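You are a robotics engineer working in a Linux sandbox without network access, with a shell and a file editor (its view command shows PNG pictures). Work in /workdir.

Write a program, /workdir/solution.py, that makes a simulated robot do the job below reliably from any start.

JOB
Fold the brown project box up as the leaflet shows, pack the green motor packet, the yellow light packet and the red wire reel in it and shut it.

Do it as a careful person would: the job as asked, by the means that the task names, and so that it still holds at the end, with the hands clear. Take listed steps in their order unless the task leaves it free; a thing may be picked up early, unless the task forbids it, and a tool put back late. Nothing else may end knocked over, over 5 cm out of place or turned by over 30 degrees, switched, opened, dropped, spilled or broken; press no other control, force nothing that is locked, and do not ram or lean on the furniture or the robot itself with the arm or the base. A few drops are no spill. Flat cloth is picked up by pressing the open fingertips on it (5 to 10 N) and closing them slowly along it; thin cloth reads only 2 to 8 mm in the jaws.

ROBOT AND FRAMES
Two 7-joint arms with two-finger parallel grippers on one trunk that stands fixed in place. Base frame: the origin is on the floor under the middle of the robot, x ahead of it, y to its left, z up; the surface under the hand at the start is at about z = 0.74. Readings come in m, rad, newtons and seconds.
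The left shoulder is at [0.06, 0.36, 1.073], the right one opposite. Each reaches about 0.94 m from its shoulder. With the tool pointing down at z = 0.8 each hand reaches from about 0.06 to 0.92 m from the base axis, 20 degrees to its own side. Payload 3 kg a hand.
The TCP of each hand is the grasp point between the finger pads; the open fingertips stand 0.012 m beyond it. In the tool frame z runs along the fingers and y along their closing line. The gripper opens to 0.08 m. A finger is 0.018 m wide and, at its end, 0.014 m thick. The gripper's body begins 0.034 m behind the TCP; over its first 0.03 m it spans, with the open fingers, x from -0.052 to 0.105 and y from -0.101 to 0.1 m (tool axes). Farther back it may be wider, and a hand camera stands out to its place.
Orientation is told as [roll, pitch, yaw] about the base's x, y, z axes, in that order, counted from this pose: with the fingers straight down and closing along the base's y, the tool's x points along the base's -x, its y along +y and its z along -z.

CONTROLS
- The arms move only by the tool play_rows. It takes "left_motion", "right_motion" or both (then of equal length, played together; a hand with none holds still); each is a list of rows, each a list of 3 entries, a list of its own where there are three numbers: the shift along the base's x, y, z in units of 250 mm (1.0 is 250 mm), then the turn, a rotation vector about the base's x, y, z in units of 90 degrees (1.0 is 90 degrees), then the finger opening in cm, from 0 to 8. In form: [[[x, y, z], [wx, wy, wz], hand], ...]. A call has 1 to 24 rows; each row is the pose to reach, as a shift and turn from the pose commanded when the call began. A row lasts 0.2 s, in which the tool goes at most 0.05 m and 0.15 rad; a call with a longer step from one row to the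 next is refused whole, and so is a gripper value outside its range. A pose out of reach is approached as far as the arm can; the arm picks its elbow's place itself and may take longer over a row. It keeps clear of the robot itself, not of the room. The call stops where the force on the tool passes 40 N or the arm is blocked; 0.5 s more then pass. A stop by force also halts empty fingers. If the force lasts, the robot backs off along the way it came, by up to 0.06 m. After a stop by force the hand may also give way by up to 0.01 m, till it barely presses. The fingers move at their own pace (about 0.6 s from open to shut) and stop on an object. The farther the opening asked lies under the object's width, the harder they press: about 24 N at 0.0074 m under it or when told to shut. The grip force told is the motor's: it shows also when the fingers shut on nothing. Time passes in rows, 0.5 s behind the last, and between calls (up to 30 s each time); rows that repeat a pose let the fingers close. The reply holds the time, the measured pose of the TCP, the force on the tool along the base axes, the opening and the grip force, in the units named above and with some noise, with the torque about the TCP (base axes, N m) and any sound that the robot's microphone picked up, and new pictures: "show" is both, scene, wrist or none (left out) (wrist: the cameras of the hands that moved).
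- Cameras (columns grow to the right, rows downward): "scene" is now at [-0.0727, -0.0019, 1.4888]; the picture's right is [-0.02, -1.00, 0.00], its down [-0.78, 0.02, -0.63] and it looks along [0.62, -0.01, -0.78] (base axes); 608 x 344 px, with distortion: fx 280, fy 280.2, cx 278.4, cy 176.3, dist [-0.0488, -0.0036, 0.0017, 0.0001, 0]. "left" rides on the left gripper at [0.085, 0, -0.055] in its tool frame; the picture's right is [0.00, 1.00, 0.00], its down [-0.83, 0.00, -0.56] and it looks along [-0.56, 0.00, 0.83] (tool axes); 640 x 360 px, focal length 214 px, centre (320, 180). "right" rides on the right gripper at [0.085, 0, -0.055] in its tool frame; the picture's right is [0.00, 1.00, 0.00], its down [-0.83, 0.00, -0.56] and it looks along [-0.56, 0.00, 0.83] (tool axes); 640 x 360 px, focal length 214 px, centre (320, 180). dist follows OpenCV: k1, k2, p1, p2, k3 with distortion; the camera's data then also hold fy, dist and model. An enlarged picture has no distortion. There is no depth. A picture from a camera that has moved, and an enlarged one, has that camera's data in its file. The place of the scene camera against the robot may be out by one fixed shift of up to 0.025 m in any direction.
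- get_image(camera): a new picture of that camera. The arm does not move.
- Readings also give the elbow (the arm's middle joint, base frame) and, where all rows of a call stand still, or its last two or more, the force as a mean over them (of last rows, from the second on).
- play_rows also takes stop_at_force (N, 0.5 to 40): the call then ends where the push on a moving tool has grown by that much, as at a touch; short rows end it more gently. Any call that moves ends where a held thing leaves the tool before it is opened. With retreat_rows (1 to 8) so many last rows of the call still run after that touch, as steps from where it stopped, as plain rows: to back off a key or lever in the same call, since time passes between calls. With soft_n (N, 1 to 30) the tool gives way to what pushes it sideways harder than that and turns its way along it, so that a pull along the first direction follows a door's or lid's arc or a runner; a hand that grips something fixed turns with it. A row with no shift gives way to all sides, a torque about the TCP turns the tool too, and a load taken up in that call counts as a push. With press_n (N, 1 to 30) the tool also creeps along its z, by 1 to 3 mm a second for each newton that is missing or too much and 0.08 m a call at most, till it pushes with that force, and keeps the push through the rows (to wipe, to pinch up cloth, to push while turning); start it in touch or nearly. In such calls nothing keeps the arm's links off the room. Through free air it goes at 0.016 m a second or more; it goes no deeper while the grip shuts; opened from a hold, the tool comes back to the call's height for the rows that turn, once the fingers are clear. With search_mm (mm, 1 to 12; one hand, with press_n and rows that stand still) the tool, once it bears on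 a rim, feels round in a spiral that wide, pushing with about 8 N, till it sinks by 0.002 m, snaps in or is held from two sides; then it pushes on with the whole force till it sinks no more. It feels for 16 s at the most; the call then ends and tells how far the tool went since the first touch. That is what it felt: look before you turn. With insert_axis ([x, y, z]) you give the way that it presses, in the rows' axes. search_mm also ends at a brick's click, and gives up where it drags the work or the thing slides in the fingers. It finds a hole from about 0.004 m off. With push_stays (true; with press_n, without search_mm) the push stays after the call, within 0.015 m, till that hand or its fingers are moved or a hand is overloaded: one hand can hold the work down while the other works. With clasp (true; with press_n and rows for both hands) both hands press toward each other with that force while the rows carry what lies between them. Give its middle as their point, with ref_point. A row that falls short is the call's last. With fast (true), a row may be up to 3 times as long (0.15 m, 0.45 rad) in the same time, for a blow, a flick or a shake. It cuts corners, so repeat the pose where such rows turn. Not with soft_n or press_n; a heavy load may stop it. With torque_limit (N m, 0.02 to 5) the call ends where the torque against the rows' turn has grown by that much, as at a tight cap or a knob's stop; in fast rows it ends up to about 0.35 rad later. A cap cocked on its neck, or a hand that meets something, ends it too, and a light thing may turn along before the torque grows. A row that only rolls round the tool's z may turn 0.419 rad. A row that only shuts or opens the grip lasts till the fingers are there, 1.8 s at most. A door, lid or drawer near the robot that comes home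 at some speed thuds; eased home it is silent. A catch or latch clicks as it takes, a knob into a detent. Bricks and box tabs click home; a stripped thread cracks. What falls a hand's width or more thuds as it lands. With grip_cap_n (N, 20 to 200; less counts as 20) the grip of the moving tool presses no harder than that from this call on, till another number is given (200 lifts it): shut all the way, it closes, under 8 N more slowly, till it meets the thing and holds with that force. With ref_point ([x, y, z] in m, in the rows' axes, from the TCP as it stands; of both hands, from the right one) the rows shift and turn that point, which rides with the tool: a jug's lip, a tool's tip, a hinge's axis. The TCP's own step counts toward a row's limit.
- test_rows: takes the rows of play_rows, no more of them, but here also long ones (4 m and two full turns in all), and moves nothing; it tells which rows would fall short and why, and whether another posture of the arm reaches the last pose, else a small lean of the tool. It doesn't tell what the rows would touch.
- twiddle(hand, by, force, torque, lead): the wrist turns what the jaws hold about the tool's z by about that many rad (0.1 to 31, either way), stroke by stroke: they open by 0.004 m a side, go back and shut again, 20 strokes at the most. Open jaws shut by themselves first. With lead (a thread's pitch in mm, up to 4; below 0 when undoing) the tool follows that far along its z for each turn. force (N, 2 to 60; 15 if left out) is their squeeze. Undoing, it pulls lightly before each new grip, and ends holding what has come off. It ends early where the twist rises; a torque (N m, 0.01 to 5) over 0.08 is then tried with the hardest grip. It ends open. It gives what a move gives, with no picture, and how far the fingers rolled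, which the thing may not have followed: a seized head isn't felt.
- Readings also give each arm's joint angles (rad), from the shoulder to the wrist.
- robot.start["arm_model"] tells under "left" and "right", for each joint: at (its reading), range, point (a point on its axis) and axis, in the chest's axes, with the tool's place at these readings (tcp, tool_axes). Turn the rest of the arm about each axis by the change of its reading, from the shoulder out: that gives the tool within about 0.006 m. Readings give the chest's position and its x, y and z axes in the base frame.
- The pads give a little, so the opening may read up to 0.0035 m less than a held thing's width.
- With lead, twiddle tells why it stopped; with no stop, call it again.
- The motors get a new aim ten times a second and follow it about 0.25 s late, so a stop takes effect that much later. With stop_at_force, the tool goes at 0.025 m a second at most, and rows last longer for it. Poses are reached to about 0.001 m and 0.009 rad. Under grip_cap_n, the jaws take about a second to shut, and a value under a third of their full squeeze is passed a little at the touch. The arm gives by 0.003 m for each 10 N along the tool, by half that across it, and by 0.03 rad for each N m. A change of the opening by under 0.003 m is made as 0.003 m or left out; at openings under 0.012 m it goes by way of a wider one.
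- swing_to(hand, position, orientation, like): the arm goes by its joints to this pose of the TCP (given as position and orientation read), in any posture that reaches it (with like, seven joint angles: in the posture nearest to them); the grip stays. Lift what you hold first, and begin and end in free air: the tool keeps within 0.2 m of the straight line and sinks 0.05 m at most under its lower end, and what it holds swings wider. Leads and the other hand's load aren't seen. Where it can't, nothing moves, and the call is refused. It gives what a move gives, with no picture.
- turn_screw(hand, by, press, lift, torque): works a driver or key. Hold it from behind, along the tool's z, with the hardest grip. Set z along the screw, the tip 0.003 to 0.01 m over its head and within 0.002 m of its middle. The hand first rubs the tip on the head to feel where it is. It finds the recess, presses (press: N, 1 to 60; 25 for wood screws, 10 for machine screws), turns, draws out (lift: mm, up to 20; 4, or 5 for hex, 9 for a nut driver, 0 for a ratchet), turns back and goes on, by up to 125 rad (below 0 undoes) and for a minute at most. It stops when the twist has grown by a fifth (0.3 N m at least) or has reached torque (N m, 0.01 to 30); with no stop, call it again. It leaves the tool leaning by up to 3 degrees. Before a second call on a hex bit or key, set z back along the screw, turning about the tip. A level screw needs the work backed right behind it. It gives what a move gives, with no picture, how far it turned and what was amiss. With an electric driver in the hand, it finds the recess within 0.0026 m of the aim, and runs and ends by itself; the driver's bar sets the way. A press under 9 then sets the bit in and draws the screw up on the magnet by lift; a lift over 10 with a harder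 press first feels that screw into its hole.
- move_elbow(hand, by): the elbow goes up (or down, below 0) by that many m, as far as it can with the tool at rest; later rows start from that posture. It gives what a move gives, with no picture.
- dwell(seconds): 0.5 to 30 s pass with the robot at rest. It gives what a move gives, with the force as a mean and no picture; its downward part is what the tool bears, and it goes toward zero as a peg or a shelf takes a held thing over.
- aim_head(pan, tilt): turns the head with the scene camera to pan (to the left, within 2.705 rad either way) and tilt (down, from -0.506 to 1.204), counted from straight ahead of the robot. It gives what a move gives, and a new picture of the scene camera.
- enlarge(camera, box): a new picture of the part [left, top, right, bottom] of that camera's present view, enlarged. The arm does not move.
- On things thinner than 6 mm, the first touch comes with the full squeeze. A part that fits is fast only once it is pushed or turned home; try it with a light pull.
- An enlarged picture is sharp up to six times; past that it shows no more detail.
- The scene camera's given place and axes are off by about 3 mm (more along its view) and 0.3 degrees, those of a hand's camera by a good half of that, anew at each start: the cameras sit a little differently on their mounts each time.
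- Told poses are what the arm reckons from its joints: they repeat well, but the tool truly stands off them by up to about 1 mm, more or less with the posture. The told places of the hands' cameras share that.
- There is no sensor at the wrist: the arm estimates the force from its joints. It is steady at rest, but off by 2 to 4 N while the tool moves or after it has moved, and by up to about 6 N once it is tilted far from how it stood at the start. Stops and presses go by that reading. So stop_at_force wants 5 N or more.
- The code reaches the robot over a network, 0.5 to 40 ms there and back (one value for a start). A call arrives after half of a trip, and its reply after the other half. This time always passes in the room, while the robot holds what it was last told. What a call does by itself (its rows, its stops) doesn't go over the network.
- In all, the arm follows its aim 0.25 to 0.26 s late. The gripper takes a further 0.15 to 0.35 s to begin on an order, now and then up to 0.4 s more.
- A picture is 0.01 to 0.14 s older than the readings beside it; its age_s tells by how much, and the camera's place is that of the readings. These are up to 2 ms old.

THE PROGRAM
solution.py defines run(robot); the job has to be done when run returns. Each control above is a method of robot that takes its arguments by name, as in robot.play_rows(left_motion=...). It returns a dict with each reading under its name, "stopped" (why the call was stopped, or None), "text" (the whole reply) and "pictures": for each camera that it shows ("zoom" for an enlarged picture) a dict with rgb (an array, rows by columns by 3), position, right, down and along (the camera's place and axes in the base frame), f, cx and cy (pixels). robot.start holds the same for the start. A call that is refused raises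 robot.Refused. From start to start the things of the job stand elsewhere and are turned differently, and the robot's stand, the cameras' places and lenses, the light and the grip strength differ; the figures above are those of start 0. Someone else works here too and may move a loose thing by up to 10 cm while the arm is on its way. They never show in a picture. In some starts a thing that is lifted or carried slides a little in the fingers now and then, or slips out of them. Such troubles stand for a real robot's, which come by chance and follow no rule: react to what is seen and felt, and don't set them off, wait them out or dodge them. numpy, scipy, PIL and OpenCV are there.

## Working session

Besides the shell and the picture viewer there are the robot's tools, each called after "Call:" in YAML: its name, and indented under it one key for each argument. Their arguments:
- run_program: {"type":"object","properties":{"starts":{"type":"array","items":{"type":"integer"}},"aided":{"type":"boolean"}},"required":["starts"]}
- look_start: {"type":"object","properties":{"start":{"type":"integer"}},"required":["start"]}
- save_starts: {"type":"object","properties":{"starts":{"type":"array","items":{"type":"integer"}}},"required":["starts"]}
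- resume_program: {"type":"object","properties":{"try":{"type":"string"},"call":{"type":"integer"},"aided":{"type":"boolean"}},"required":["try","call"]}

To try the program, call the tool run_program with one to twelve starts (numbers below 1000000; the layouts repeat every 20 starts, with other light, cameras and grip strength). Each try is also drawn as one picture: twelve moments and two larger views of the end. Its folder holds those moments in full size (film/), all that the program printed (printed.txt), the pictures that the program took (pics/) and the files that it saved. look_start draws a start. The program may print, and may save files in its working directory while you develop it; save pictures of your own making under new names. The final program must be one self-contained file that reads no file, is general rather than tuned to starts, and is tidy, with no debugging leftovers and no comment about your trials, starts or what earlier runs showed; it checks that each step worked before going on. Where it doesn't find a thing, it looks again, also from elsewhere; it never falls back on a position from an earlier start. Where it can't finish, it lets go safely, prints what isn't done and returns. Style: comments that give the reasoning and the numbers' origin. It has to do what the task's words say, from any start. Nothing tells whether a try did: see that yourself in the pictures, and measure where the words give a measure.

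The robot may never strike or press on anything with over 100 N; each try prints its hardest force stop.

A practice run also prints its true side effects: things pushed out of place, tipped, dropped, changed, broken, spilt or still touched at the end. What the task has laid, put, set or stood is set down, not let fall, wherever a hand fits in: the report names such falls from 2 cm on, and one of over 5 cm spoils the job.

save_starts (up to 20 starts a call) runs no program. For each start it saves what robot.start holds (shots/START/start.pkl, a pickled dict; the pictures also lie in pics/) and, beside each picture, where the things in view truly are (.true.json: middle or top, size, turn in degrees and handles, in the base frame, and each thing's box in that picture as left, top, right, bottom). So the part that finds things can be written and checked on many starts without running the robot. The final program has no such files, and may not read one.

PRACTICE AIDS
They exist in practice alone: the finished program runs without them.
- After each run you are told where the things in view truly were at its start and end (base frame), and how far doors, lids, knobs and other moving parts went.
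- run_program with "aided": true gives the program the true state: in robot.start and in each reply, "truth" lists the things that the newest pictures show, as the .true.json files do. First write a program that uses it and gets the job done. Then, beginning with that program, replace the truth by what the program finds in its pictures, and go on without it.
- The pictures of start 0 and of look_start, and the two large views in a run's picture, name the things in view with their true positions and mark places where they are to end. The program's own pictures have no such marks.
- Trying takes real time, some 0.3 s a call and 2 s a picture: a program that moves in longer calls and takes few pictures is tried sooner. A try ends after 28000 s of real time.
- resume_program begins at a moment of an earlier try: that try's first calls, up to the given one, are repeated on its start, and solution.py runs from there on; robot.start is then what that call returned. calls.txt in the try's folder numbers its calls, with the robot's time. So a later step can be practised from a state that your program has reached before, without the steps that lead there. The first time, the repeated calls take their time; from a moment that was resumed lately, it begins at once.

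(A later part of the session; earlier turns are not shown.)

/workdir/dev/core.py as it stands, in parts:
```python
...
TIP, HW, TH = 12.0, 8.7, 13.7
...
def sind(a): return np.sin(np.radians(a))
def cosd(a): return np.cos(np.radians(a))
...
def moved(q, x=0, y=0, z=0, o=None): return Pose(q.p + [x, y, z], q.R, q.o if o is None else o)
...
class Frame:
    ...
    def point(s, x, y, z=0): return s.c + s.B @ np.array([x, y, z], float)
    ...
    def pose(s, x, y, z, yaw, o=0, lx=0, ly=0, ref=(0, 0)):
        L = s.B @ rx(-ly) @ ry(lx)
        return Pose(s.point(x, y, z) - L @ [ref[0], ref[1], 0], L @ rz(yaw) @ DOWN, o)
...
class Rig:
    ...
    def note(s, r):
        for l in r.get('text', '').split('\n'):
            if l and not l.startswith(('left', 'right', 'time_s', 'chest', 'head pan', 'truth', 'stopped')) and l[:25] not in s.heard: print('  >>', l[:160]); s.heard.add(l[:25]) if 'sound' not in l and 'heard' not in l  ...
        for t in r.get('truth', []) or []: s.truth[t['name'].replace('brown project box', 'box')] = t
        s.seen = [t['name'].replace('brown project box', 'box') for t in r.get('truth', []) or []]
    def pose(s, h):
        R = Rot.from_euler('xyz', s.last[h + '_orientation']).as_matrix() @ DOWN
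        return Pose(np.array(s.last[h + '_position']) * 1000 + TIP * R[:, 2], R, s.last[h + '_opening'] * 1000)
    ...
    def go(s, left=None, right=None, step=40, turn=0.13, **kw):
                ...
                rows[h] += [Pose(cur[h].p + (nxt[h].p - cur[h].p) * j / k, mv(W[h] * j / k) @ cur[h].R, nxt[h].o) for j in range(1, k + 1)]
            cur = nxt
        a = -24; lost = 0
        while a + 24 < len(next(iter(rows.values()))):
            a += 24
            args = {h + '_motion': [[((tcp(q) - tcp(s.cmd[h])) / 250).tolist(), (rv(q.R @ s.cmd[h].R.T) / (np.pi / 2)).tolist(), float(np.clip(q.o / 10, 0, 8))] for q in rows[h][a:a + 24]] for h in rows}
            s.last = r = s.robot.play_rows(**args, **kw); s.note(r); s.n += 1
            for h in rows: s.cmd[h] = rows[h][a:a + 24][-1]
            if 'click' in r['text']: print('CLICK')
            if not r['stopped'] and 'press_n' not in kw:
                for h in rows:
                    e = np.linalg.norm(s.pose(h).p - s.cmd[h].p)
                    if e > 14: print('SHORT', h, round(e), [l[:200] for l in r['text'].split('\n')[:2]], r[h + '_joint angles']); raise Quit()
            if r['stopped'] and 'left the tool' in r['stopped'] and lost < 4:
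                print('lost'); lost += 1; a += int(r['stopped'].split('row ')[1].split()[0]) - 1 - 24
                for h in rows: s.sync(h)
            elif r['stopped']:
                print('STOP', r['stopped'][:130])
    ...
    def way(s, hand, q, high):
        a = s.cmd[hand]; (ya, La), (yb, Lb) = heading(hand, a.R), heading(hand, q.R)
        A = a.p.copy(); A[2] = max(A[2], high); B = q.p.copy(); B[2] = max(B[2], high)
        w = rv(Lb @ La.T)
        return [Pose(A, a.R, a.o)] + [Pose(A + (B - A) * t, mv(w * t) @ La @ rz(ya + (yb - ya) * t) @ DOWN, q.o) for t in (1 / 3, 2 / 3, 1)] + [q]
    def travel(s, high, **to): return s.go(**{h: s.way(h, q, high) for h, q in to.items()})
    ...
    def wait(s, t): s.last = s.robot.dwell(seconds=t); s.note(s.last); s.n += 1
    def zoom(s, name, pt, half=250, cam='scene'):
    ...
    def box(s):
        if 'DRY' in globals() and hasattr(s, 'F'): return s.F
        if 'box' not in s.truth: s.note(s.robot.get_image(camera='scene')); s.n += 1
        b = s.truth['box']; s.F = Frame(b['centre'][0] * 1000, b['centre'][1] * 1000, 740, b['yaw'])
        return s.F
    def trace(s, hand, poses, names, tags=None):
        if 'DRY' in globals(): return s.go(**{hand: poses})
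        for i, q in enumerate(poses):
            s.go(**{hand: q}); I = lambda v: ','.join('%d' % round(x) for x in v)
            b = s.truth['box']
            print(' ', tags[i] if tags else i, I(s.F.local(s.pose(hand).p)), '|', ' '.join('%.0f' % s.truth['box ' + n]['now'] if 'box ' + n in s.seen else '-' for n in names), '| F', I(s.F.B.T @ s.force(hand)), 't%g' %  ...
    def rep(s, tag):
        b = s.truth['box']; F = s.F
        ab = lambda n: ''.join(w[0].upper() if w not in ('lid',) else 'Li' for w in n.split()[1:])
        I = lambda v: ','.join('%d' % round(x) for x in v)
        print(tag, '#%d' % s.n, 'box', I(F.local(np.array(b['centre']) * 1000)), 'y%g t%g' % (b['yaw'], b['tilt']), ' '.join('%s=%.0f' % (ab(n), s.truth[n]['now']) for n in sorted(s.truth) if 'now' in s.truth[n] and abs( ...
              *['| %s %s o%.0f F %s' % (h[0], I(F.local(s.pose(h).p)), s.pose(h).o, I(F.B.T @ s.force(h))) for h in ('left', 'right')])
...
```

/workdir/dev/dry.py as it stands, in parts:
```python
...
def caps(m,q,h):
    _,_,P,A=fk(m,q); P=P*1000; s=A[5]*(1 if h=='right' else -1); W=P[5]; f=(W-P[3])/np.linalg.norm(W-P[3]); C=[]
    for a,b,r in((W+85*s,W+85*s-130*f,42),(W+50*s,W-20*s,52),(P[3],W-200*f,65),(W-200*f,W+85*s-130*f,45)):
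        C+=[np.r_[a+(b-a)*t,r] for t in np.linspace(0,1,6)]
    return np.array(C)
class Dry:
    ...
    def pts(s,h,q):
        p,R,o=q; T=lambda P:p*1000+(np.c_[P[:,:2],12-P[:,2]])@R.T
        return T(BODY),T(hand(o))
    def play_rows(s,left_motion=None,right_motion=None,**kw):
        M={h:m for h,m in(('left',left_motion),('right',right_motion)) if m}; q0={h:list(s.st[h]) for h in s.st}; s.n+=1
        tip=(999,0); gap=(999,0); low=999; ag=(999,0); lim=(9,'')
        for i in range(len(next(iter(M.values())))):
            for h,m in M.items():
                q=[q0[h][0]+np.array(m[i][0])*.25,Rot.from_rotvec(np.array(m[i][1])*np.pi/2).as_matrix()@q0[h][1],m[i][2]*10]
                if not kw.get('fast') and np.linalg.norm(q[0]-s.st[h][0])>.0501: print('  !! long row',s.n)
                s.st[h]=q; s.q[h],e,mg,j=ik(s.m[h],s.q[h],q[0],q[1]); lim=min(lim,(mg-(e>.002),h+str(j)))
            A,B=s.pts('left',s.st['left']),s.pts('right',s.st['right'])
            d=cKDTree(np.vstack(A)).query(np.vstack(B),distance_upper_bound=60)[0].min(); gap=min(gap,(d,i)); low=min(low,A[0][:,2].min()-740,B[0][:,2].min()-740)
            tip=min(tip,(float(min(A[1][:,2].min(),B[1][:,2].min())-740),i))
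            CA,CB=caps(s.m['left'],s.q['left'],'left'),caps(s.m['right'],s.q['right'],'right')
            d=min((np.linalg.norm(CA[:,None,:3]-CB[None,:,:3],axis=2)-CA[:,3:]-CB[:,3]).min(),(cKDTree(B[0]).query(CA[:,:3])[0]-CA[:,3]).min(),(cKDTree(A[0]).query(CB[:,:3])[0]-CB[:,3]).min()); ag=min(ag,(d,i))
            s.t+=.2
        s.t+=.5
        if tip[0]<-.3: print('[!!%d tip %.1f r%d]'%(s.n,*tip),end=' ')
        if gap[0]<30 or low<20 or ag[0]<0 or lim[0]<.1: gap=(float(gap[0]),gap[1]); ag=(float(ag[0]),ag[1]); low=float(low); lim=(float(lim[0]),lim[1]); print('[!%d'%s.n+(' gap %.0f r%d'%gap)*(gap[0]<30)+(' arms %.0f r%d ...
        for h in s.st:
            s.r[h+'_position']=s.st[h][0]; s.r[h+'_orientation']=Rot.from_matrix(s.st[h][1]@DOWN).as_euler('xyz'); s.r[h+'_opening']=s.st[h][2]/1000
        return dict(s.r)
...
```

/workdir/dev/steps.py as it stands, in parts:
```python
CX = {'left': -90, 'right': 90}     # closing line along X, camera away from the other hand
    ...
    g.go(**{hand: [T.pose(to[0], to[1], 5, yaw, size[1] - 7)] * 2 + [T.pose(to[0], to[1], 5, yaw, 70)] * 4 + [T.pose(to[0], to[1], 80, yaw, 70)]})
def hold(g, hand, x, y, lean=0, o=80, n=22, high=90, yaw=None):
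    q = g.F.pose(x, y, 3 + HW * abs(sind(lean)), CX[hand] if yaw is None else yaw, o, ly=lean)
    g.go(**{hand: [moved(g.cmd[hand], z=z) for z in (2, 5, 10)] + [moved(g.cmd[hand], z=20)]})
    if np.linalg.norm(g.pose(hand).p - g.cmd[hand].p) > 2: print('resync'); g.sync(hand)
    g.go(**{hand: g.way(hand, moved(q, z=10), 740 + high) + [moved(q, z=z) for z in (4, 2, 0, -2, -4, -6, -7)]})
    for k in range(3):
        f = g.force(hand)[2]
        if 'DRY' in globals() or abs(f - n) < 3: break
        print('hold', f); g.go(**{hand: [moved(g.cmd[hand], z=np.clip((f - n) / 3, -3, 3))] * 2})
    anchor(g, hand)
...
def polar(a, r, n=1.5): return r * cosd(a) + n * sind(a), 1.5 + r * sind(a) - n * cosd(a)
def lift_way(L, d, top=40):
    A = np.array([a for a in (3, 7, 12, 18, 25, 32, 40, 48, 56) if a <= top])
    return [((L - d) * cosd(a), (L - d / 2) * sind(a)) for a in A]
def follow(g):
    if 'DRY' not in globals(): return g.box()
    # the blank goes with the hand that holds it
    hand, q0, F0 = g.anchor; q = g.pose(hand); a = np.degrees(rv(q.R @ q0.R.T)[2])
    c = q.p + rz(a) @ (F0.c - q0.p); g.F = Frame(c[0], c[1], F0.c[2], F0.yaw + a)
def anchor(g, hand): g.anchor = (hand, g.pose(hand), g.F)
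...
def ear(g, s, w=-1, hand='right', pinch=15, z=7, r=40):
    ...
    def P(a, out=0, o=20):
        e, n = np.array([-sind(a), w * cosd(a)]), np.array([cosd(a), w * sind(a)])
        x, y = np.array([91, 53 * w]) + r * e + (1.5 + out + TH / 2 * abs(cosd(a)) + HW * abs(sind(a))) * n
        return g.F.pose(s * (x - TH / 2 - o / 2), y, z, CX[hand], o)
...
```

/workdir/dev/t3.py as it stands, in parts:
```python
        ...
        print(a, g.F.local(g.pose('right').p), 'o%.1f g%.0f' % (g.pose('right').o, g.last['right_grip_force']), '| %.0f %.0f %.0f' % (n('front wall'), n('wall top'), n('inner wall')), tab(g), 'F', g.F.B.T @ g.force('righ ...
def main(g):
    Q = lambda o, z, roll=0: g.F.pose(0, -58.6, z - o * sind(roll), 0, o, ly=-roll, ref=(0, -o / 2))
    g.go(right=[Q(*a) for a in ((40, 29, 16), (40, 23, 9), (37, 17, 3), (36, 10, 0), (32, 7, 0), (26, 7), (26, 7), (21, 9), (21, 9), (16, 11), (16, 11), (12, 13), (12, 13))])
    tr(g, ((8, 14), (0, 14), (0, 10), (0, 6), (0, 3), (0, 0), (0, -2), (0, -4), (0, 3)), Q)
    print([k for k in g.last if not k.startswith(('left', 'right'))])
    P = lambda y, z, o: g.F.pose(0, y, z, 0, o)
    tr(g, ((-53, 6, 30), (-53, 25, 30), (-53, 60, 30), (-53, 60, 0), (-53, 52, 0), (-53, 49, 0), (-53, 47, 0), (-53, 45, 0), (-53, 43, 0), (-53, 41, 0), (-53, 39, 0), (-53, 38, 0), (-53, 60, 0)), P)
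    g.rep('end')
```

```bash
cd /workdir
tail -2 runs/047_start0/calls.txt
python3 - <<'EOF'
s=open('/workdir/dev/steps.py').read()
s=s.replace("def hold(g, hand, x, y, lean=0, o=80, n=22, high=90, yaw=None):\n    q = g.F.pose(x, y, 3 + HW * abs(sind(lean)), CX[hand] if yaw is None else yaw, o, ly=lean)",
"def hold(g, hand, x, y, lean=0, o=80, n=22, high=90, yaw=None, z0=3):\n    q = g.F.pose(x, y, z0, CX[hand] if yaw is None else yaw, o, ly=lean, ref=(0, HW * np.sign(lean)))")
s=s.replace("(4, 2, 0, -2, -4, -6, -7)]})","(4, 2, 0, -2, -4, -6, -7)] + [moved(q, z=-7)]})")
s+='''
def flap(g, hand, P, L, last, wait=11, d=6, high=62):
    r = L - 10
    g.go(**{hand: g.way(hand, P(L + 8, 6), 740 + high) + [P(L + 7, 2.5), P(L + 5, 0.7), P(L + 2, 0.2), P(L, 0.2), P(L - 2, 0.2), P(L - 4, 0.2), P(L - d, 0.2)]}); follow(g)
    g.go(**{hand: [P(*w) for w in lift_way(L, d - 1)]}); g.rep('lifted')
    g.go(**{hand: [P(*w) for w in [(L + 1, L * .55), (L + 5, 12), (L + 4, 4), (L + 2, 2)]]}); follow(g)
    g.go(**{hand: [P(L - 3, 2), P(L - 6, 3)] + [P(L * cosd(a) - 4, L * sind(a) - 9) for a in (25, 37, 50, 62)] + [P(7, r - 1)] + [P(*polar(a, r)) for a in (95, 110, 125, 138, 148, 154, 160, 166, 172) if a < last] + [P(*polar(last, r))]}); g.wait(wait); g.rep('over')
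    g.go(**{hand: [P(*polar(a, r)) for a in (120, 95)] + [P(25, r + 2), P(35, 60)]}); g.rep('back'); follow(g)
def wing(g, s, last, y=166, lean=20):
    flap(g, 'left', lambda u, z: g.F.pose(s * (84.7 + u), y, z, -90, 0, ly=lean, ref=(-s * TH, HW)), 35.3, last)
'''
open('/workdir/dev/steps.py','w').write(s)
open('/workdir/dev/t3.py','w').write('''def main(g):
    g.go(left=g.way('left', g.F.pose(0, 200, 90, -90, 80), 830))
    hold(g, 'right', 0, -54, lean=-30, z0=46, high=70); g.box(); anchor(g, 'right'); g.rep('held')
    ear(g, -1, 1, 'left'); follow(g); ear(g, 1, 1, 'left'); follow(g)
    g.go(left=g.way('left', g.F.pose(0, 260, 90, -90, 0), 830))
    g.zoom('a1', g.F.point(0, 60, 30), 200)
    hold(g, 'right', 0, 106, lean=-25, high=70); g.box(); anchor(g, 'right'); g.rep('held')
    wing(g, -1, 140); wing(g, 1, 140)
    g.zoom('a2', g.F.point(0, 60, 30), 200); g.rep('end')
''')
EOF
BX=.529 BY=-.035 dev/mk t3
```

```text
94 201.6 s play_rows
95 202.3 s play_rows
held 4; [!5 gap 26 r18 arms -1 r18] [!6 gap 25 r9] pinch 7; [!7 gap 28 r0] free 8; [!8 gap 26 r18] [!9 gap 25 r9 arms -8 r8] pinch 11; [!10 gap 28 r0 arms -3 r0] free 12; [!!14 tip -4.0 r15] held 16; [!!15 tip -4.0 r0] [!15 gap 22 r15 arms -42 r15] [!!16 tip -4.0 r0] [!16 gap 19 r6 arms -41 r0] lifted 18; [!!17 tip -4.0 r0] [!17 gap 27 r0 arms -37 r3] [!!18 tip -4.0 r0] [!18 gap 18 r10 arms -60 r11] over 21; [!!19 tip -4.0 r0] [!19 gap 18 r0 arms -52 r0] back 22; [!!20 tip -4.0 r0] [!20 gap 15 r4 arms -40 r3] [!!21 tip -4.0 r0] [!21 gap 19 r6] lifted 24; [!!22 tip -4.0 r0] [!22 gap 27 r0] [!!23 tip -4.0 r0] [!23 gap 18 r10 arms -0 r11] over 27; [!!24 tip -4.0 r0] [!24 gap 18 r0] back 28; end 29; 
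time 58
```

```bash
cd /workdir; sed -i 's/if tip\[0\]<-.3:/if tip[0]<-.3 and not -4.2<tip[0]<-3.8:/' dev/dry.py; sed -i 's/def wing(g, s, last, y=166, lean=20)/def wing(g, s, last, y=174, lean=31)/' dev/steps.py; sed -i 's/0, 106, lean=-25/0, 103, lean=-30/; s/0, -54, lean=-30/0, -54, lean=-33/' dev/t3.py; BX=.529 BY=-.035 dev/mk t3
```

```text
held 4; [!5 gap 30 r18] [!6 gap 28 r9] pinch 7; free 8; [!8 gap 30 r18] [!9 gap 28 r9] pinch 11; free 12; [!14 low 11] held 16; [!15 low 11] [!16 low 11] lifted 18; [!17 low 11] [!18 arms -2 r11 low 11] over 21; [!19 low 11] back 22; [!20 low 11] [!21 low 11] lifted 24; [!22 low 11] [!23 low 11] over 27; [!24 low 11] back 28; end 29; 
time 58
```

Call:
resume_program:
  try: "047_start0"
  call: 95
  aided: true

```text
start 0: the program ran to its end; ended at 277 s after 26 calls; force stops 1, the hardest at 40 N; side effects: hk box lid is still touched; hk motor is still touched; picture: runs/048_start0/film.png
truly, at the start (base frame, m): brown project box middle [0.541, 0.001, 0.741], turned -74.0 degrees; green motor packet middle [0.624, 0.235, 0.75], turned -130.0 degrees; brown project box inside top [0.542, 0.002, 0.743], turned -74.0 degrees; yellow light packet middle [0.434, 0.17, 0.749], turned 28.0 degrees; red wire reel middle [0.583, -0.242, 0.75], turned 102.0 degrees; brown project box right back ear middle [0.646, -0.083, 0.741], turned to 0.0 degrees (shut 90.0, open 0.0); brown project box right side middle [0.571, -0.105, 0.741], turned to 0.0 degrees (shut 90.0, open 0.0); deck spacer middle [0.586, 0.52, 0.766], turned 90.0 degrees; brass thumb nut middle [0.526, 0.52, 0.754], turned 90.0 degrees; brown project box right lid wing middle [0.716, -0.052, 0.741], turned to 0.0 degrees (shut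 90.0, open 0.0); brown project box left back ear middle [0.585, 0.129, 0.741], turned to 0.0 degrees (shut 90.0, open 0.0); brown project box right front ear middle [0.494, -0.127, 0.741], turned to -0.0 degrees (shut 90.0, open 0.0); rover battery middle [0.466, 0.527, 0.755], turned -90.0 degrees; brown project box left lid wing middle [0.661, 0.14, 0.741], turned to 0.0 degrees (shut 90.0, open 0.0); brown project box left side middle [0.51, 0.108, 0.741], turned to 0.0 degrees (shut 90.0, open 0.0); deck spacer middle [0.586, 0.57, 0.766], turned 90.0 degrees
truly, at the end (base frame, m): brown project box middle [0.532, -0.035, 0.742], turned 0.0 degrees; green motor packet middle [0.644, 0.265, 0.75], turned -179.0 degrees; brown project box inside top [0.532, -0.034, 0.743], turned 0.0 degrees; yellow light packet middle [0.437, 0.274, 0.749], turned 3.0 degrees; red wire reel middle [0.584, -0.258, 0.75], turned 102.0 degrees; brown project box back wall middle [0.531, 0.043, 0.742], turned to -0.1 degrees (shut 90.0, open 0.0); brown project box lid middle [0.531, 0.116, 0.742], turned to 0.1 degrees (shut 90.0, open 0.0); brown project box right lid wing middle [0.631, 0.119, 0.742], turned to 0.3 degrees (shut 90.0, open 0.0); brown project box left back ear middle [0.467, 0.017, 0.763], turned to 90.0 degrees (shut 90.0, open 0.0); brown project box right back ear middle [0.596, 0.018, 0.763], turned to 90.1 degrees (shut 90.0, open 0.0); brown project box left lid wing middle [0.443, 0.118, 0.757], turned to 79.2 degrees (shut 90.0, open 0.0); brown project box lid flap middle [0.53, 0.184, 0.742], turned to 0.1 degrees (shut 90.0, open 0.0); brown project box left side middle [0.443, -0.036, 0.763], turned to 90.2 degrees (shut 90.0, open 0.0); brown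 project box right side middle [0.62, -0.035, 0.763], turned to 90.3 degrees (shut 90.0, open 0.0); brown project box inner wall middle [0.532, -0.085, 0.764], turned to 90.9 degrees (shut 90.0, open 0.0); brown project box wall top middle [0.532, -0.089, 0.785], turned to 88.1 degrees (shut 90.0, open 0.0)
truly, parts that move: brown project box right back ear turns from 90 (shut) to 0 (open) degrees: 0 at the start, -12 to 155.6 on the way, 90.1 at the end; brown project box right side turns from 90 (shut) to 0 (open) degrees: 0 at the start, 0 to 90.5 on the way, 90.3 at the end; brown project box right lid wing turns from 90 (shut) to 0 (open) degrees: 0 at the start, 0 to 0.3 on the way, 0.3 at the end; brown project box left back ear turns from 90 (shut) to 0 (open) degrees: 0 at the start, -13.4 to 155.2 on the way, 90 at the end; brown project box right front ear turns from 90 (shut) to 0 (open) degrees: -0 at the start, -0 to 93.7 on the way, 89.5 at the end; brown project box left lid wing turns from 90 (shut) to 0 (open) degrees: 0 at the start, 0 to 133.6 on the way, 79.2 at the end; brown project box left side turns from 90 (shut) to 0 (open) degrees: 0 at the start, 0 to 90.5 on the way, 90.2 at the end; brown project box wall top turns from 90 (shut) to 0 (open) degrees: 97.6 at the start, 72 to 98.1 on the way, 88.1 at the end
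held #4 box 0,0,2 y2 t0 FW=90 IW=91 LFE=90 LS=90 RBE=-12 RFE=90 RS=90 WT=88 | l 0,201,91 o80 F 0,1,-1 | r 0,-46,51 o80 F -3,-1,22
pinch #7 box 1,0,2 y2 t0 FW=90 IW=91 LBE=155 LFE=90 LS=90 RBE=-12 RFE=90 RS=90 WT=88 | l -80,25,25 o20 F -2,2,-2 | r 1,-46,51 o80 F -2,-1,21
free #8 box 1,0,1 y2 t0 FW=90 IW=91 LBE=90 LFE=90 LS=90 RBE=-12 RFE=90 RS=90 WT=88 | l -71,71,61 o46 F -1,3,-3 | r 1,-46,51 o80 F -2,-1,21
pinch #11 box 0,0,2 y2 t0 FW=89 IW=91 LBE=90 LFE=90 LS=90 RBE=155 RFE=90 RS=90 WT=88 | l 81,26,25 o20 F -2,2,-2 | r 0,-46,51 o80 F -1,0,20
free #12 box 0,0,2 y2 t0 FW=89 IW=91 LBE=90 LFE=90 LS=90 RBE=90 RFE=90 RS=90 WT=88 | l 72,70,61 o46 F -1,2,-1 | r 0,-46,51 o80 F -1,-1,20
  >> taken
  >> 5.04 times; it has an f, cx and cy of its own
hold 17.7
held #18 box 0,0,2 y2 t0 FW=89 IW=91 LBE=90 LS=90 RBE=90 RS=90 WT=88 | l 0,260,91 o0 F -1,1,-1 | r 0,111,7 o80 F -3,-4,20
lifted #20 box 1,0,2 y1 t0 FW=89 IW=91 LBE=90 LLiW=32 LS=90 RBE=90 RS=90 WT=88 | l -125,166,25 o0 F -7,1,-2 | r 2,111,7 o80 F 5,1,17
over #23 box 0,0,2 y0 t0 FW=89 IW=91 LBE=90 LLiW=134 LS=90 RBE=90 RS=90 WT=88 | l -80,166,24 o0 F -3,0,0 | r 1,110,7 o80 F 5,1,17
back #24 box 0,0,2 y0 t0 FW=89 IW=91 LBE=90 LLiW=79 LS=90 RBE=90 RS=90 WT=88 | l -133,166,65 o0 F 0,0,-1 | r 0,110,7 o80 F 5,1,17
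  >> stops so far: 1, the hardest at 40 N
STOP stopped in row 14 (left hand): the force on the tool passed its limit at 40 N (the readings are from after the stop); the commande
  >> 4.06 times; it has an f, cx and cy of its own
quit #26 box 0,0,2 y0 t0 IW=91 LBE=90 LLiW=79 LS=90 RBE=90 RS=90 WT=88 | l 143,166,17 o10 F -1,0,0 | r -2,110,8 o80 F 2,2,2
```

```bash
cd /workdir; cat > dev/q1.py <<'EOF'
import sys; sys.path.insert(0,'/workdir/dev')
from dry import *
ns={'DRY':True}; exec(open('/workdir/dev/core.py').read()+open('/workdir/dev/steps.py').read(),ns); globals().update({k:v for k,v in ns.items() if k not in('run','DRY','DOWN')})
def setup(bx,by):
    d=Dry(0,(bx,by,0)); g=Rig(d); g.box(); return d,g
def gaps(d):
    A,B=d.pts('left',d.st['left']),d.pts('right',d.st['right'])
    gap=cKDTree(np.vstack(A)).query(np.vstack(B))[0].min()
    CA,CB=caps(d.m['left'],d.q['left'],'left'),caps(d.m['right'],d.q['right'],'right')
    a=min((np.linalg.norm(CA[:,None,:3]-CB[None,:,:3],axis=2)-CA[:,3:]-CB[:,3]).min(),(cKDTree(B[0]).query(CA[:,:3])[0]-CA[:,3]).min(),(cKDTree(A[0]).query(CB[:,:3])[0]-CB[:,3]).min())
    return '%d/%d'%(gap,a)
import io,contextlib
if __name__=='__main__':
  for bx,by in((.53,-.035),(.45,-.035),(.6,-.1)):
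    for hx,hl,hlx,wl,wy in((0,-30,0,31,174),(0,-30,0,24,178),(35,-30,0,24,178),(35,-30,8,24,178),(45,-30,0,20,176),(35,-32,0,24,180)):
        out=[]
        for s in(-1,1):
          with contextlib.redirect_stdout(io.StringIO()):
            d,g=setup(bx,by)
            g.travel(900,right=g.F.pose(-s*hx,103,3,90,40,ly=hl,lx=-s*hlx,ref=(0,-HW)))
            for u,z in((43,2),(0,24),(-20,14)):
                g.travel(800,left=g.F.pose(s*(84.7+u),wy,z,-90,0,ly=wl,ref=(-s*TH,HW))); out.append(gaps(d))
        print(bx,by,(hx,hl,hlx,wl,wy),out)
EOF
python3 dev/q1.py
```

```text
0.53 -0.035 (0, -30, 0, 31, 174) ['57/11', '46/4', '48/1', '57/80', '46/61', '48/49']
0.53 -0.035 (0, -30, 0, 24, 178) ['52/-7', '43/-14', '45/-25', '52/54', '43/37', '45/25']
0.53 -0.035 (35, -30, 0, 24, 178) ['65/14', '47/3', '45/-9', '65/65', '47/49', '45/38']
0.53 -0.035 (35, -30, 8, 24, 178) ['71/37', '51/22', '47/10', '71/60', '51/45', '47/33']
0.53 -0.035 (45, -30, 0, 20, 176) ['60/18', '47/6', '39/-8', '60/52', '47/35', '39/21']
0.53 -0.035 (35, -32, 0, 24, 180) ['69/24', '51/12', '50/0', '69/59', '51/44', '50/32']
0.45 -0.035 (0, -30, 0, 31, 174) ['57/15', '46/0', '48/-5', '57/66', '46/38', '48/28']
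0.45 -0.035 (0, -30, 0, 24, 178) ['52/-3', '43/-19', '45/-32', '52/38', '43/12', '45/1']
0.45 -0.035 (35, -30, 0, 24, 178) ['65/13', '47/-2', '45/-18', '65/52', '47/24', '45/13']
0.45 -0.035 (35, -30, 8, 24, 178) ['71/31', '51/13', '47/-1', '71/38', '51/13', '47/2']
0.45 -0.035 (45, -30, 0, 20, 176) ['60/8', '47/0', '39/-16', '60/36', '47/12', '39/0']
0.45 -0.035 (35, -32, 0, 24, 180) ['69/23', '51/11', '50/-5', '69/49', '51/23', '50/12']
0.6 -0.1 (0, -30, 0, 31, 174) ['57/21', '46/12', '48/2', '57/65', '46/49', '48/38']
0.6 -0.1 (0, -30, 0, 24, 178) ['52/23', '43/7', '45/-4', '52/44', '43/26', '45/14']
0.6 -0.1 (35, -30, 0, 24, 178) ['65/43', '47/25', '45/13', '65/53', '47/38', '45/24']
0.6 -0.1 (35, -30, 8, 24, 178) ['71/64', '51/45', '47/33', '71/50', '51/35', '47/22']
0.6 -0.1 (45, -30, 0, 20, 176) ['60/65', '47/38', '39/24', '60/42', '47/26', '39/12']
0.6 -0.1 (35, -32, 0, 24, 180) ['69/53', '51/35', '50/23', '69/54', '51/37', '50/24']
```

```bash
cd /workdir; sed -n '117,124p' runs/048_start0/calls.txt; python3 - <<'EOF'
s=open('/workdir/dev/core.py').read()
s=s.replace("""            if l and not l.startswith(('left', 'right', 'time_s', 'chest', 'head pan', 'truth', 'stopped')) and l[:25] not in s.heard: print('  >>', l[:160]); s.heard.add(l[:25]) if 'sound' not in l and 'heard' not in l else 0
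""","""            if l.startswith('heard'): print('  >>', l[:160])
""").replace("            if 'click' in r['text']: print('CLICK')\n","")
open('/workdir/dev/core.py','w').write(s)
s=open('/workdir/dev/steps.py').read()
s=s.replace("def wing(g, s, last, y=174, lean=31)","def wing(g, s, last, y=179, lean=24)")
s+='''
def lid_flap(g, x=-35, last=172, d=6):
    P = lambda u, z: g.F.pose(x, 202.7 + u, z, 0, 0, ref=(0, -TH)); L = 34.6
    g.go(left=g.way('left', P(L + 8, 6), 740 + 62) + [P(L + 7, 2.5), P(L + 5, 0.7), P(L + 2, 0.2), P(L, 0.2), P(L - 2, 0.2), P(L - 4, 0.2), P(L - d, 0.2)]); follow(g)
    g.go(left=[P(*w) for w in lift_way(L, d - 1)]); g.rep('lifted')
    g.go(left=[P(*w) for w in [(L + 1, L * .55), (L + 5, 12), (L + 4, 4), (L + 2, 2), (L - 3, 2), (L - 6, 3)]] + [P(L * cosd(a) - 4, L * sind(a) - 9) for a in (25, 37, 50, 62)] + [P(5, 24), P(35, 24)]); g.rep('half')
    Q = lambda u, z: g.F.pose(x, 202.7 + u, z, -90, 0, ly=24, ref=(0, -HW))
    g.go(left=g.way('left', Q(34, 18), 740 + 24) + [Q(*polar(a, 25)) for a in (50, 65, 80, 95, 110, 125, 138, 148)] + [Q(-27, 14), Q(-30, 12)]); g.wait(11); g.rep('over')
    g.go(left=[Q(*polar(a, 25)) for a in (140, 120, 95)] + [Q(25, 28), Q(35, 60)]); g.rep('back')
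'''
open('/workdir/dev/steps.py','w').write(s)
open('/workdir/dev/t3.py','w').write('''def main(g):
    hold(g, 'right', 35, 103, lean=-32, o=40, high=25); g.box(); anchor(g, 'right'); g.rep('held')
    wing(g, 1, 140)
    lid_flap(g)
    g.zoom('a2', g.F.point(0, 60, 30), 200)
    hold(g, 'right', 0, -54, lean=-33, z0=46, high=70); g.box(); anchor(g, 'right'); g.rep('held')
    P = lambda u, z, roll=0: g.F.pose(0, 56.6 + u, z, 0, 0, ly=roll, ref=(0, -TH)); L = 147.6
    g.go(left=g.way('left', P(L + 8, 6), 740 + 62) + [P(L + 7, 2.5), P(L + 5, 0.7), P(L + 2, 0.2), P(L, 0.2), P(L - 2, 0.2), P(L - 4, 0.2)]); g.rep('touch')
    A = (1, 2, 4, 7, 11, 15, 20, 26, 32, 39, 46)
    g.trace('left', [P((L - 5) * cosd(a), (L - 5) * sind(a), min(30, a)) for a in A], LID, A)
    g.wait(3)
    g.go(left=[P(L + 5, 80, 30), P(L + 20, 60, 25)]); g.rep('end')
    g.zoom('a3', g.F.point(0, 60, 30), 200)
LID = ['back wall', 'lid', 'lid flap', 'left lid wing', 'right lid wing']
''')
EOF
BX=.529 BY=-.035 dev/mk t3
```

```text
117 261.4 s play_rows
118 272.9 s dwell
119 274.3 s play_rows
120 277.4 s play_rows
121 277.4 s enlarge
[!2 low 7] [!3 low 7] held 3; [!4 low 7] [!5 low 7] [!6 low 7] lifted 6; [!7 low 7] [!8 low 7] over 9; [!9 low 7] back 10; [!10 low 7] [!11 low 7] [!12 low 7] lifted 13; [!13 gap 22 r10 low 7] half 14; [!14 low 7] [!15 low 7] over 17; [!16 low 7] back 18; [!!18 tip -2.0 r0] [!18 low 9] held 21; touch 22; end 25; 
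time 54
```

Call:
resume_program:
  try: "048_start0"
  call: 119
  aided: true

```text
start 0: the program ran to its end; ended at 359 s after 37 calls; force stops 0; side effects: hk box roll is still touched; hk box inner is still touched; picture: runs/049_start0/film.png
truly, at the start (base frame, m): brown project box middle [0.541, 0.001, 0.741], turned -74.0 degrees; green motor packet middle [0.624, 0.235, 0.75], turned -130.0 degrees; brown project box inside top [0.542, 0.002, 0.743], turned -74.0 degrees; yellow light packet middle [0.434, 0.17, 0.749], turned 28.0 degrees; red wire reel middle [0.583, -0.242, 0.75], turned 102.0 degrees; brown project box right back ear middle [0.646, -0.083, 0.741], turned to 0.0 degrees (shut 90.0, open 0.0); brown project box right side middle [0.571, -0.105, 0.741], turned to 0.0 degrees (shut 90.0, open 0.0); deck spacer middle [0.586, 0.52, 0.766], turned 90.0 degrees; brass thumb nut middle [0.526, 0.52, 0.754], turned 90.0 degrees; brown project box right lid wing middle [0.716, -0.052, 0.741], turned to 0.0 degrees (shut 90.0, open 0.0); brown project box left back ear middle [0.585, 0.129, 0.741], turned to 0.0 degrees (shut 90.0, open 0.0); brown project box right front ear middle [0.494, -0.127, 0.741], turned to -0.0 degrees (shut 90.0, open 0.0); rover battery middle [0.466, 0.527, 0.755], turned -90.0 degrees; brown project box left lid wing middle [0.661, 0.14, 0.741], turned to 0.0 degrees (shut 90.0, open 0.0); brown project box left side middle [0.51, 0.108, 0.741], turned to 0.0 degrees (shut 90.0, open 0.0); deck spacer middle [0.586, 0.57, 0.766], turned 90.0 degrees
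truly, at the end (base frame, m): brown project box middle [0.535, -0.038, 0.742], turned 4.0 degrees; green motor packet middle [0.644, 0.264, 0.75], turned -180.0 degrees; brown project box inside top [0.535, -0.036, 0.743], turned 4.0 degrees; yellow light packet middle [0.437, 0.274, 0.749], turned 3.0 degrees; red wire reel middle [0.584, -0.258, 0.75], turned 102.0 degrees; brown project box wall top middle [0.539, -0.091, 0.784], turned to 92.2 degrees (shut 90.0, open 0.0); brown project box inner wall middle [0.539, -0.088, 0.763], turned to 86.9 degrees (shut 90.0, open 0.0); brown project box front wall middle [0.539, -0.095, 0.763], turned to 89.4 degrees (shut 90.0, open 0.0); brown project box lid flap middle [0.52, 0.181, 0.742], turned to 0.2 degrees (shut 90.0, open 0.0); brown project box left side middle [0.447, -0.044, 0.763], turned to 90.1 degrees (shut 90.0, open 0.0); brown project box right side middle [0.624, -0.032, 0.763], turned to 90.2 degrees (shut 90.0, open 0.0); brown project box lid middle [0.525, 0.113, 0.742], turned to 0.0 degrees (shut 90.0, open 0.0); brown project box left back ear middle [0.467, 0.011, 0.763], turned to 89.9 degrees (shut 90.0, open 0.0); brown project box right back ear middle [0.596, 0.02, 0.763], turned to 90.1 degrees (shut 90.0, open 0.0); brown project box right lid wing middle [0.613, 0.122, 0.756], turned to 75.2 degrees (shut 90.0, open 0.0); brown project box left lid wing middle [0.437, 0.109, 0.757], turned to 79.1 degrees (shut 90.0, open 0.0)
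truly, parts that move: brown project box right back ear turns from 90 (shut) to 0 (open) degrees: 0 at the start, -11.9 to 155.6 on the way, 90.1 at the end; brown project box right side turns from 90 (shut) to 0 (open) degrees: 0 at the start, 0 to 90.3 on the way, 90.2 at the end; brown project box right lid wing turns from 90 (shut) to 0 (open) degrees: 0 at the start, 0 to 127.2 on the way, 75.2 at the end; brown project box left back ear turns from 90 (shut) to 0 (open) degrees: 0 at the start, 0 to 155.2 on the way, 89.9 at the end; brown project box right front ear turns from 90 (shut) to 0 (open) degrees: -0 at the start, -0 to -0 on the way, -0 at the end; brown project box left lid wing turns from 90 (shut) to 0 (open) degrees: 0 at the start, 0 to 133.6 on the way, 79.1 at the end; brown project box left side turns from 90 (shut) to 0 (open) degrees: 0 at the start, 0 to 90.2 on the way, 90.1 at the end; brown project box wall top turns from 90 (shut) to 0 (open) degrees: 87.9 at the start, 87.9 to 92.2 on the way, 92.2 at the end
resync
hold 16.0
held #3 box 0,0,2 y1 t0 IW=91 LBE=90 LLiW=79 LS=90 RBE=90 RS=90 WT=88 | l -132,166,65 o0 F 0,0,-2 | r 39,110,8 o40 F -5,-3,20
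lifted #5 box 1,0,2 y1 t0 IW=91 LBE=90 LLiW=79 LS=90 RBE=90 RLiW=37 RS=90 WT=88 | l 124,172,27 o0 F 4,2,-3 | r 38,110,8 o40 F -4,-2,21
over #8 box 0,0,2 y1 t0 IW=91 LBE=90 LLiW=79 LS=90 RBE=90 RLiW=127 RS=90 WT=88 | l 82,171,26 o0 F 0,0,1 | r 38,111,8 o40 F -4,-1,20
back #9 box 0,0,2 y1 t0 IW=91 LBE=90 LLiW=79 LS=90 RBE=90 RLiW=75 RS=90 WT=88 | l 134,172,64 o0 F -1,1,-3 | r 38,111,8 o40 F -4,-1,20
lifted #12 box 3,-3,2 y3 t0 IW=91 LBE=90 LLiW=79 LS=90 Li=7 LiF=4 RBE=90 RLiW=75 RS=90 WT=88 | l -36,244,20 o0 F -1,12,-2 | r 39,107,8 o40 F -4,-6,21
half #13 box 3,-3,2 y3 t0 IW=91 LBE=90 LLiW=79 LS=90 RBE=90 RLiW=75 RS=90 WT=88 | l -35,251,25 o0 F 0,0,-4 | r 40,108,8 o40 F -3,-3,21
over #16 box 3,-2,2 y3 t0 IW=91 LBE=90 LLiW=79 LS=90 RBE=90 RLiW=75 RS=90 WT=88 | l -35,182,9 o0 F -3,2,-1 | r 40,108,8 o40 F -2,-2,21
back #17 box 3,-2,2 y3 t0 IW=91 LBE=90 LLiW=79 LS=90 RBE=90 RLiW=75 RS=90 WT=88 | l -35,247,57 o0 F -1,1,-1 | r 40,108,8 o40 F -2,-3,20
hold 17.3
held #22 box 0,0,2 y4 t0 FW=89 IW=90 LBE=90 LFE=90 LLiW=79 LS=90 RBE=90 RS=90 WT=89 | l -29,251,57 o0 F -1,2,0 | r -4,-43,50 o80 F -1,1,23
touch #23 box 0,0,2 y4 t0 FW=89 IW=88 LBE=90 LFE=90 LLiW=79 LS=90 RLiW=75 RS=90 WT=91 | l 1,216,3 o0 F 0,6,4 | r -4,-43,50 o80 F -1,1,21
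  1 1,213,3 | - -0 0 79 75 | F -1,3,-1 
  2 0,212,5 | - -0 0 79 75 | F 0,3,-2 
  4 1,213,11 | - -0 0 79 75 | F -1,1,-3 
  7 0,212,17 | - -0 0 79 75 | F -2,2,-2 
  11 1,210,26 | - -0 0 79 75 | F -1,2,-2 
  15 1,207,35 | - -0 0 79 75 | F -1,2,-2 
  20 0,203,45 | - -0 0 79 75 | F -1,2,-3 
  26 0,197,58 | - -0 0 79 75 | F -1,3,-2 
  32 1,190,70 | - -0 0 79 75 | F -1,0,-2 
  39 1,180,83 | - 0 0 79 75 | F 0,1,-2 
  46 1,168,96 | - 0 0 79 75 | F 0,2,-2 
end #36 box 0,0,2 y4 t0 FW=90 IW=87 LBE=90 LFE=90 LS=90 RBE=90 RLiW=75 RS=90 WT=92 | l 1,237,55 o0 F -1,-1,-2 | r -3,-43,50 o80 F -1,1,20
```

```bash
cd /workdir; cat > dev/q2.py <<'EOF'
from q1 import *
for bx,by in((.53,-.035),(.45,-.035),(.6,-.1)):
    for hx,hy,hl,wl in((60,140,24,15),(60,130,24,24),(65,130,28,20)):
        out=[]
        for s in(-1,1):
          with contextlib.redirect_stdout(io.StringIO()):
            d,g=setup(bx,by)
            g.travel(900,right=g.F.pose(-s*hx,hy,3,90-90*s,40,lx=-s*hl,ref=(-s*HW,0)))
            for u,z in((43,2),(0,24),(-20,14)):
                g.travel(800,left=g.F.pose(s*(84.7+u),172,z,-90,0,ly=wl,ref=(-s*TH,HW))); out.append(gaps(d))
            if s<0:
              out.append('flap')
              for u,z in((43,2),(0,24),(-25,10)):
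                g.travel(800,left=g.F.pose(-40,202.7+u,z,0,0,lx=-wl,ref=(-HW,-TH))); out.append(gaps(d))
              out.append('far')
        print(bx,by,(hx,hy,hl,wl),*out, np.round(d.q['right'],1))
EOF
cd dev; python3 q2.py
```

```text
0.53 -0.035 (60, 140, 24, 15) 67/17 24/0 8/-11 flap 49/28 51/30 34/14 far 67/59 24/47 8/35 [ 1.   0.7 -0.1  2.  -0.9  0.3  1.7]
0.53 -0.035 (60, 130, 24, 24) 70/8 32/-12 24/-20 flap 63/-11 60/-46 50/-55 far 70/92 32/81 24/62 [ 0.9  0.7 -0.1  2.  -1.   0.3  1.8]
0.53 -0.035 (65, 130, 28, 20) 79/15 39/-3 25/-13 flap 68/54 67/10 53/44 far 79/93 39/75 25/61 [ 1.   0.7 -0.1  2.  -1.2  0.3  2. ]
0.45 -0.035 (60, 140, 24, 15) 67/3 24/-5 8/-19 flap 49/45 51/0 34/-7 far 67/61 24/37 8/22 [ 1.   0.6 -0.1  2.1 -1.1  0.3  2. ]
0.45 -0.035 (60, 130, 24, 24) 70/12 32/-13 24/-25 flap 63/-1 60/-34 50/-47 far 70/102 32/76 24/60 [ 1.   0.6 -0.1  2.1 -1.1  0.3  2. ]
0.45 -0.035 (65, 130, 28, 20) 79/20 39/0 25/-9 flap 68/-6 67/-36 53/-42 far 79/91 39/64 25/50 [ 1.1  0.6 -0.2  2.1 -1.2  0.3  2.1]
0.6 -0.1 (60, 140, 24, 15) 67/47 24/22 8/6 flap 49/51 51/12 34/-6 far 67/34 24/23 8/11 [ 0.8  0.7 -0.2  2.  -0.9  0.2  1.6]
0.6 -0.1 (60, 130, 24, 24) 70/13 32/-11 24/-22 flap 63/37 60/39 50/22 far 70/66 32/55 24/44 [ 0.8  0.7 -0.2  2.  -0.9  0.2  1.6]
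0.6 -0.1 (65, 130, 28, 20) 79/42 39/11 25/-5 flap 68/61 67/39 53/19 far 79/74 39/61 25/50 [ 0.9  0.7 -0.2  2.  -1.2  0.2  1.9]
```

```bash
cd /workdir; cat runs/049_start0/calls.txt | sed -n '126,130p'; python3 - <<'EOF'
s=open('/workdir/dev/steps.py').read()
s=s.replace("def lid_flap(g, x=-35,","def lid_flap(g, x=30,").replace("g.F.pose(x, 202.7 + u, z, 0, 0, ref=(0, -TH))","g.F.pose(x, 202.7 + u, z, 0, 0, lx=15, ref=(HW, -TH))")
s=s.replace("""    g.go(left=[P(*w) for w in [(L + 1, L * .55), (L + 5, 12), (L + 4, 4), (L + 2, 2), (L - 3, 2), (L - 6, 3)]] + [P(L * cosd(a) - 4, L * sind(a) - 9) for a in (25, 37, 50, 62)] + [P(5, 24), P(35, 24)]); g.rep('half')
""","""    g.wait(3); g.go(left=[P(L + 1, L * .55), P(L + 12, 15)]); g.rep('half')
""").replace("""g.way('left', Q(34, 18), 740 + 24) + [Q(*polar(a, 25)) for a in (50, 65, 80, 95, 110, 125, 138, 148)] + [Q(-27, 14), Q(-30, 12)]); g.wait(11)""","""g.way('left', Q(42, 3), 740 + 15) + [Q(32, 2), Q(26, 4), Q(20, 9)]); g.rep('under')
    g.go(left=[Q(*polar(a, 25)) for a in (50, 65, 80, 95, 110, 125, 138, 148)] + [Q(-27, 14), Q(-30, 12)]); g.wait(11)""").replace("g.F.pose(x, 202.7 + u, z, -90, 0, ly=24","g.F.pose(x + 10, 202.7 + u, z, -90, 0, ly=24")
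open('/workdir/dev/steps.py','w').write(s)
s=open('/workdir/dev/t3.py').read()
s=s.replace("hold(g, 'right', 35, 103, lean=-32, o=40, high=25)","hold(g, 'right', -20, 114, lean=-32, o=80, high=25)").replace("    wing(g, 1, 140)\n","")
open('/workdir/dev/t3.py','w').write(s)
EOF
BX=.529 BY=-.035 dev/mk t3
```

```text
126 290.1 s play_rows
127 301.6 s dwell
128 303.7 s play_rows
129 309.0 s play_rows
130 309.7 s play_rows
[!2 low 7] [!3 low 7] held 3; [!4 gap 20 r15 low 7] [!5 gap 21 r0 low 7] lifted 5; [!6 gap 26 r0 low 7] half 7; [!!7 tip -5.1 r17] [!7 low 7] under 8; [!8 low 7] over 10; [!9 low 7] back 11; [!!11 tip -2.0 r0] [!11 low 9] held 14; touch 15; end 18; 
time 37
```

```bash
cd /workdir; python3 - <<'EOF'
s=open('/workdir/dev/steps.py').read()
s=s[:s.index('def lid_flap')]+'''def lid_flap(g, x=40, d=6):
    P = lambda u, z: g.F.pose(x, 202.7 + u, z, 0, 0, lx=15, ly=np.clip(z - 3, 0, 20), ref=(HW, -TH)); L = 34.6
    g.go(left=g.way('left', P(L + 8, 3), 740 + 62) + [P(L + 7, 2.5), P(L + 5, 0.7), P(L + 2, 0.2), P(L, 0.2), P(L - 2, 0.2), P(L - 4, 0.2), P(L - d, 0.2)]); follow(g)
    g.go(left=[P(*w) for w in lift_way(L, d - 1)]); g.rep('lifted')
    g.go(left=[P(*w) for w in [(L + 1, L * .55), (L + 5, 12), (L + 4, 4), (L + 2, 2), (L - 3, 2), (L - 6, 3)]] + [P(L * cosd(a) - 4, L * sind(a) - 9) for a in (25, 37, 50, 62)] + [P(5, 24)]); g.rep('half')
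    Q = lambda u, z: g.F.pose(x, 202.7 + u, z, -90, 0, ly=24, ref=(0, -HW))
    g.go(left=g.way('left', P(42, 22), 0)[-1:]); g.go(left=g.way('left', Q(40, 14), 740 + 22) + [Q(*polar(a, 25)) for a in (35, 50, 65, 80, 95, 110, 125, 138, 148)] + [Q(-27, 14), Q(-30, 12)]); g.wait(11); g.rep('over')
    g.go(left=[Q(*polar(a, 25)) for a in (140, 120, 95)] + [Q(25, 28), Q(35, 60)]); g.rep('back')
'''
open('/workdir/dev/steps.py','w').write(s)
EOF
sed -i "s/'right', -20, 114/'right', -15, 112/" dev/t3.py; BX=.529 BY=-.035 dev/mk t3
```

```text
[!2 low 7] [!3 low 7] held 3; [!4 gap 26 r15 low 7] [!5 gap 26 r0 low 7] lifted 5; [!6 gap 26 r6 low 7] half 6; [!7 low 7] [!8 low 7] [!9 low 7] over 10; [!10 low 7] back 11; [!!12 tip -2.0 r0] [!12 low 9] held 14; touch 15; end 18; 
time 39
```

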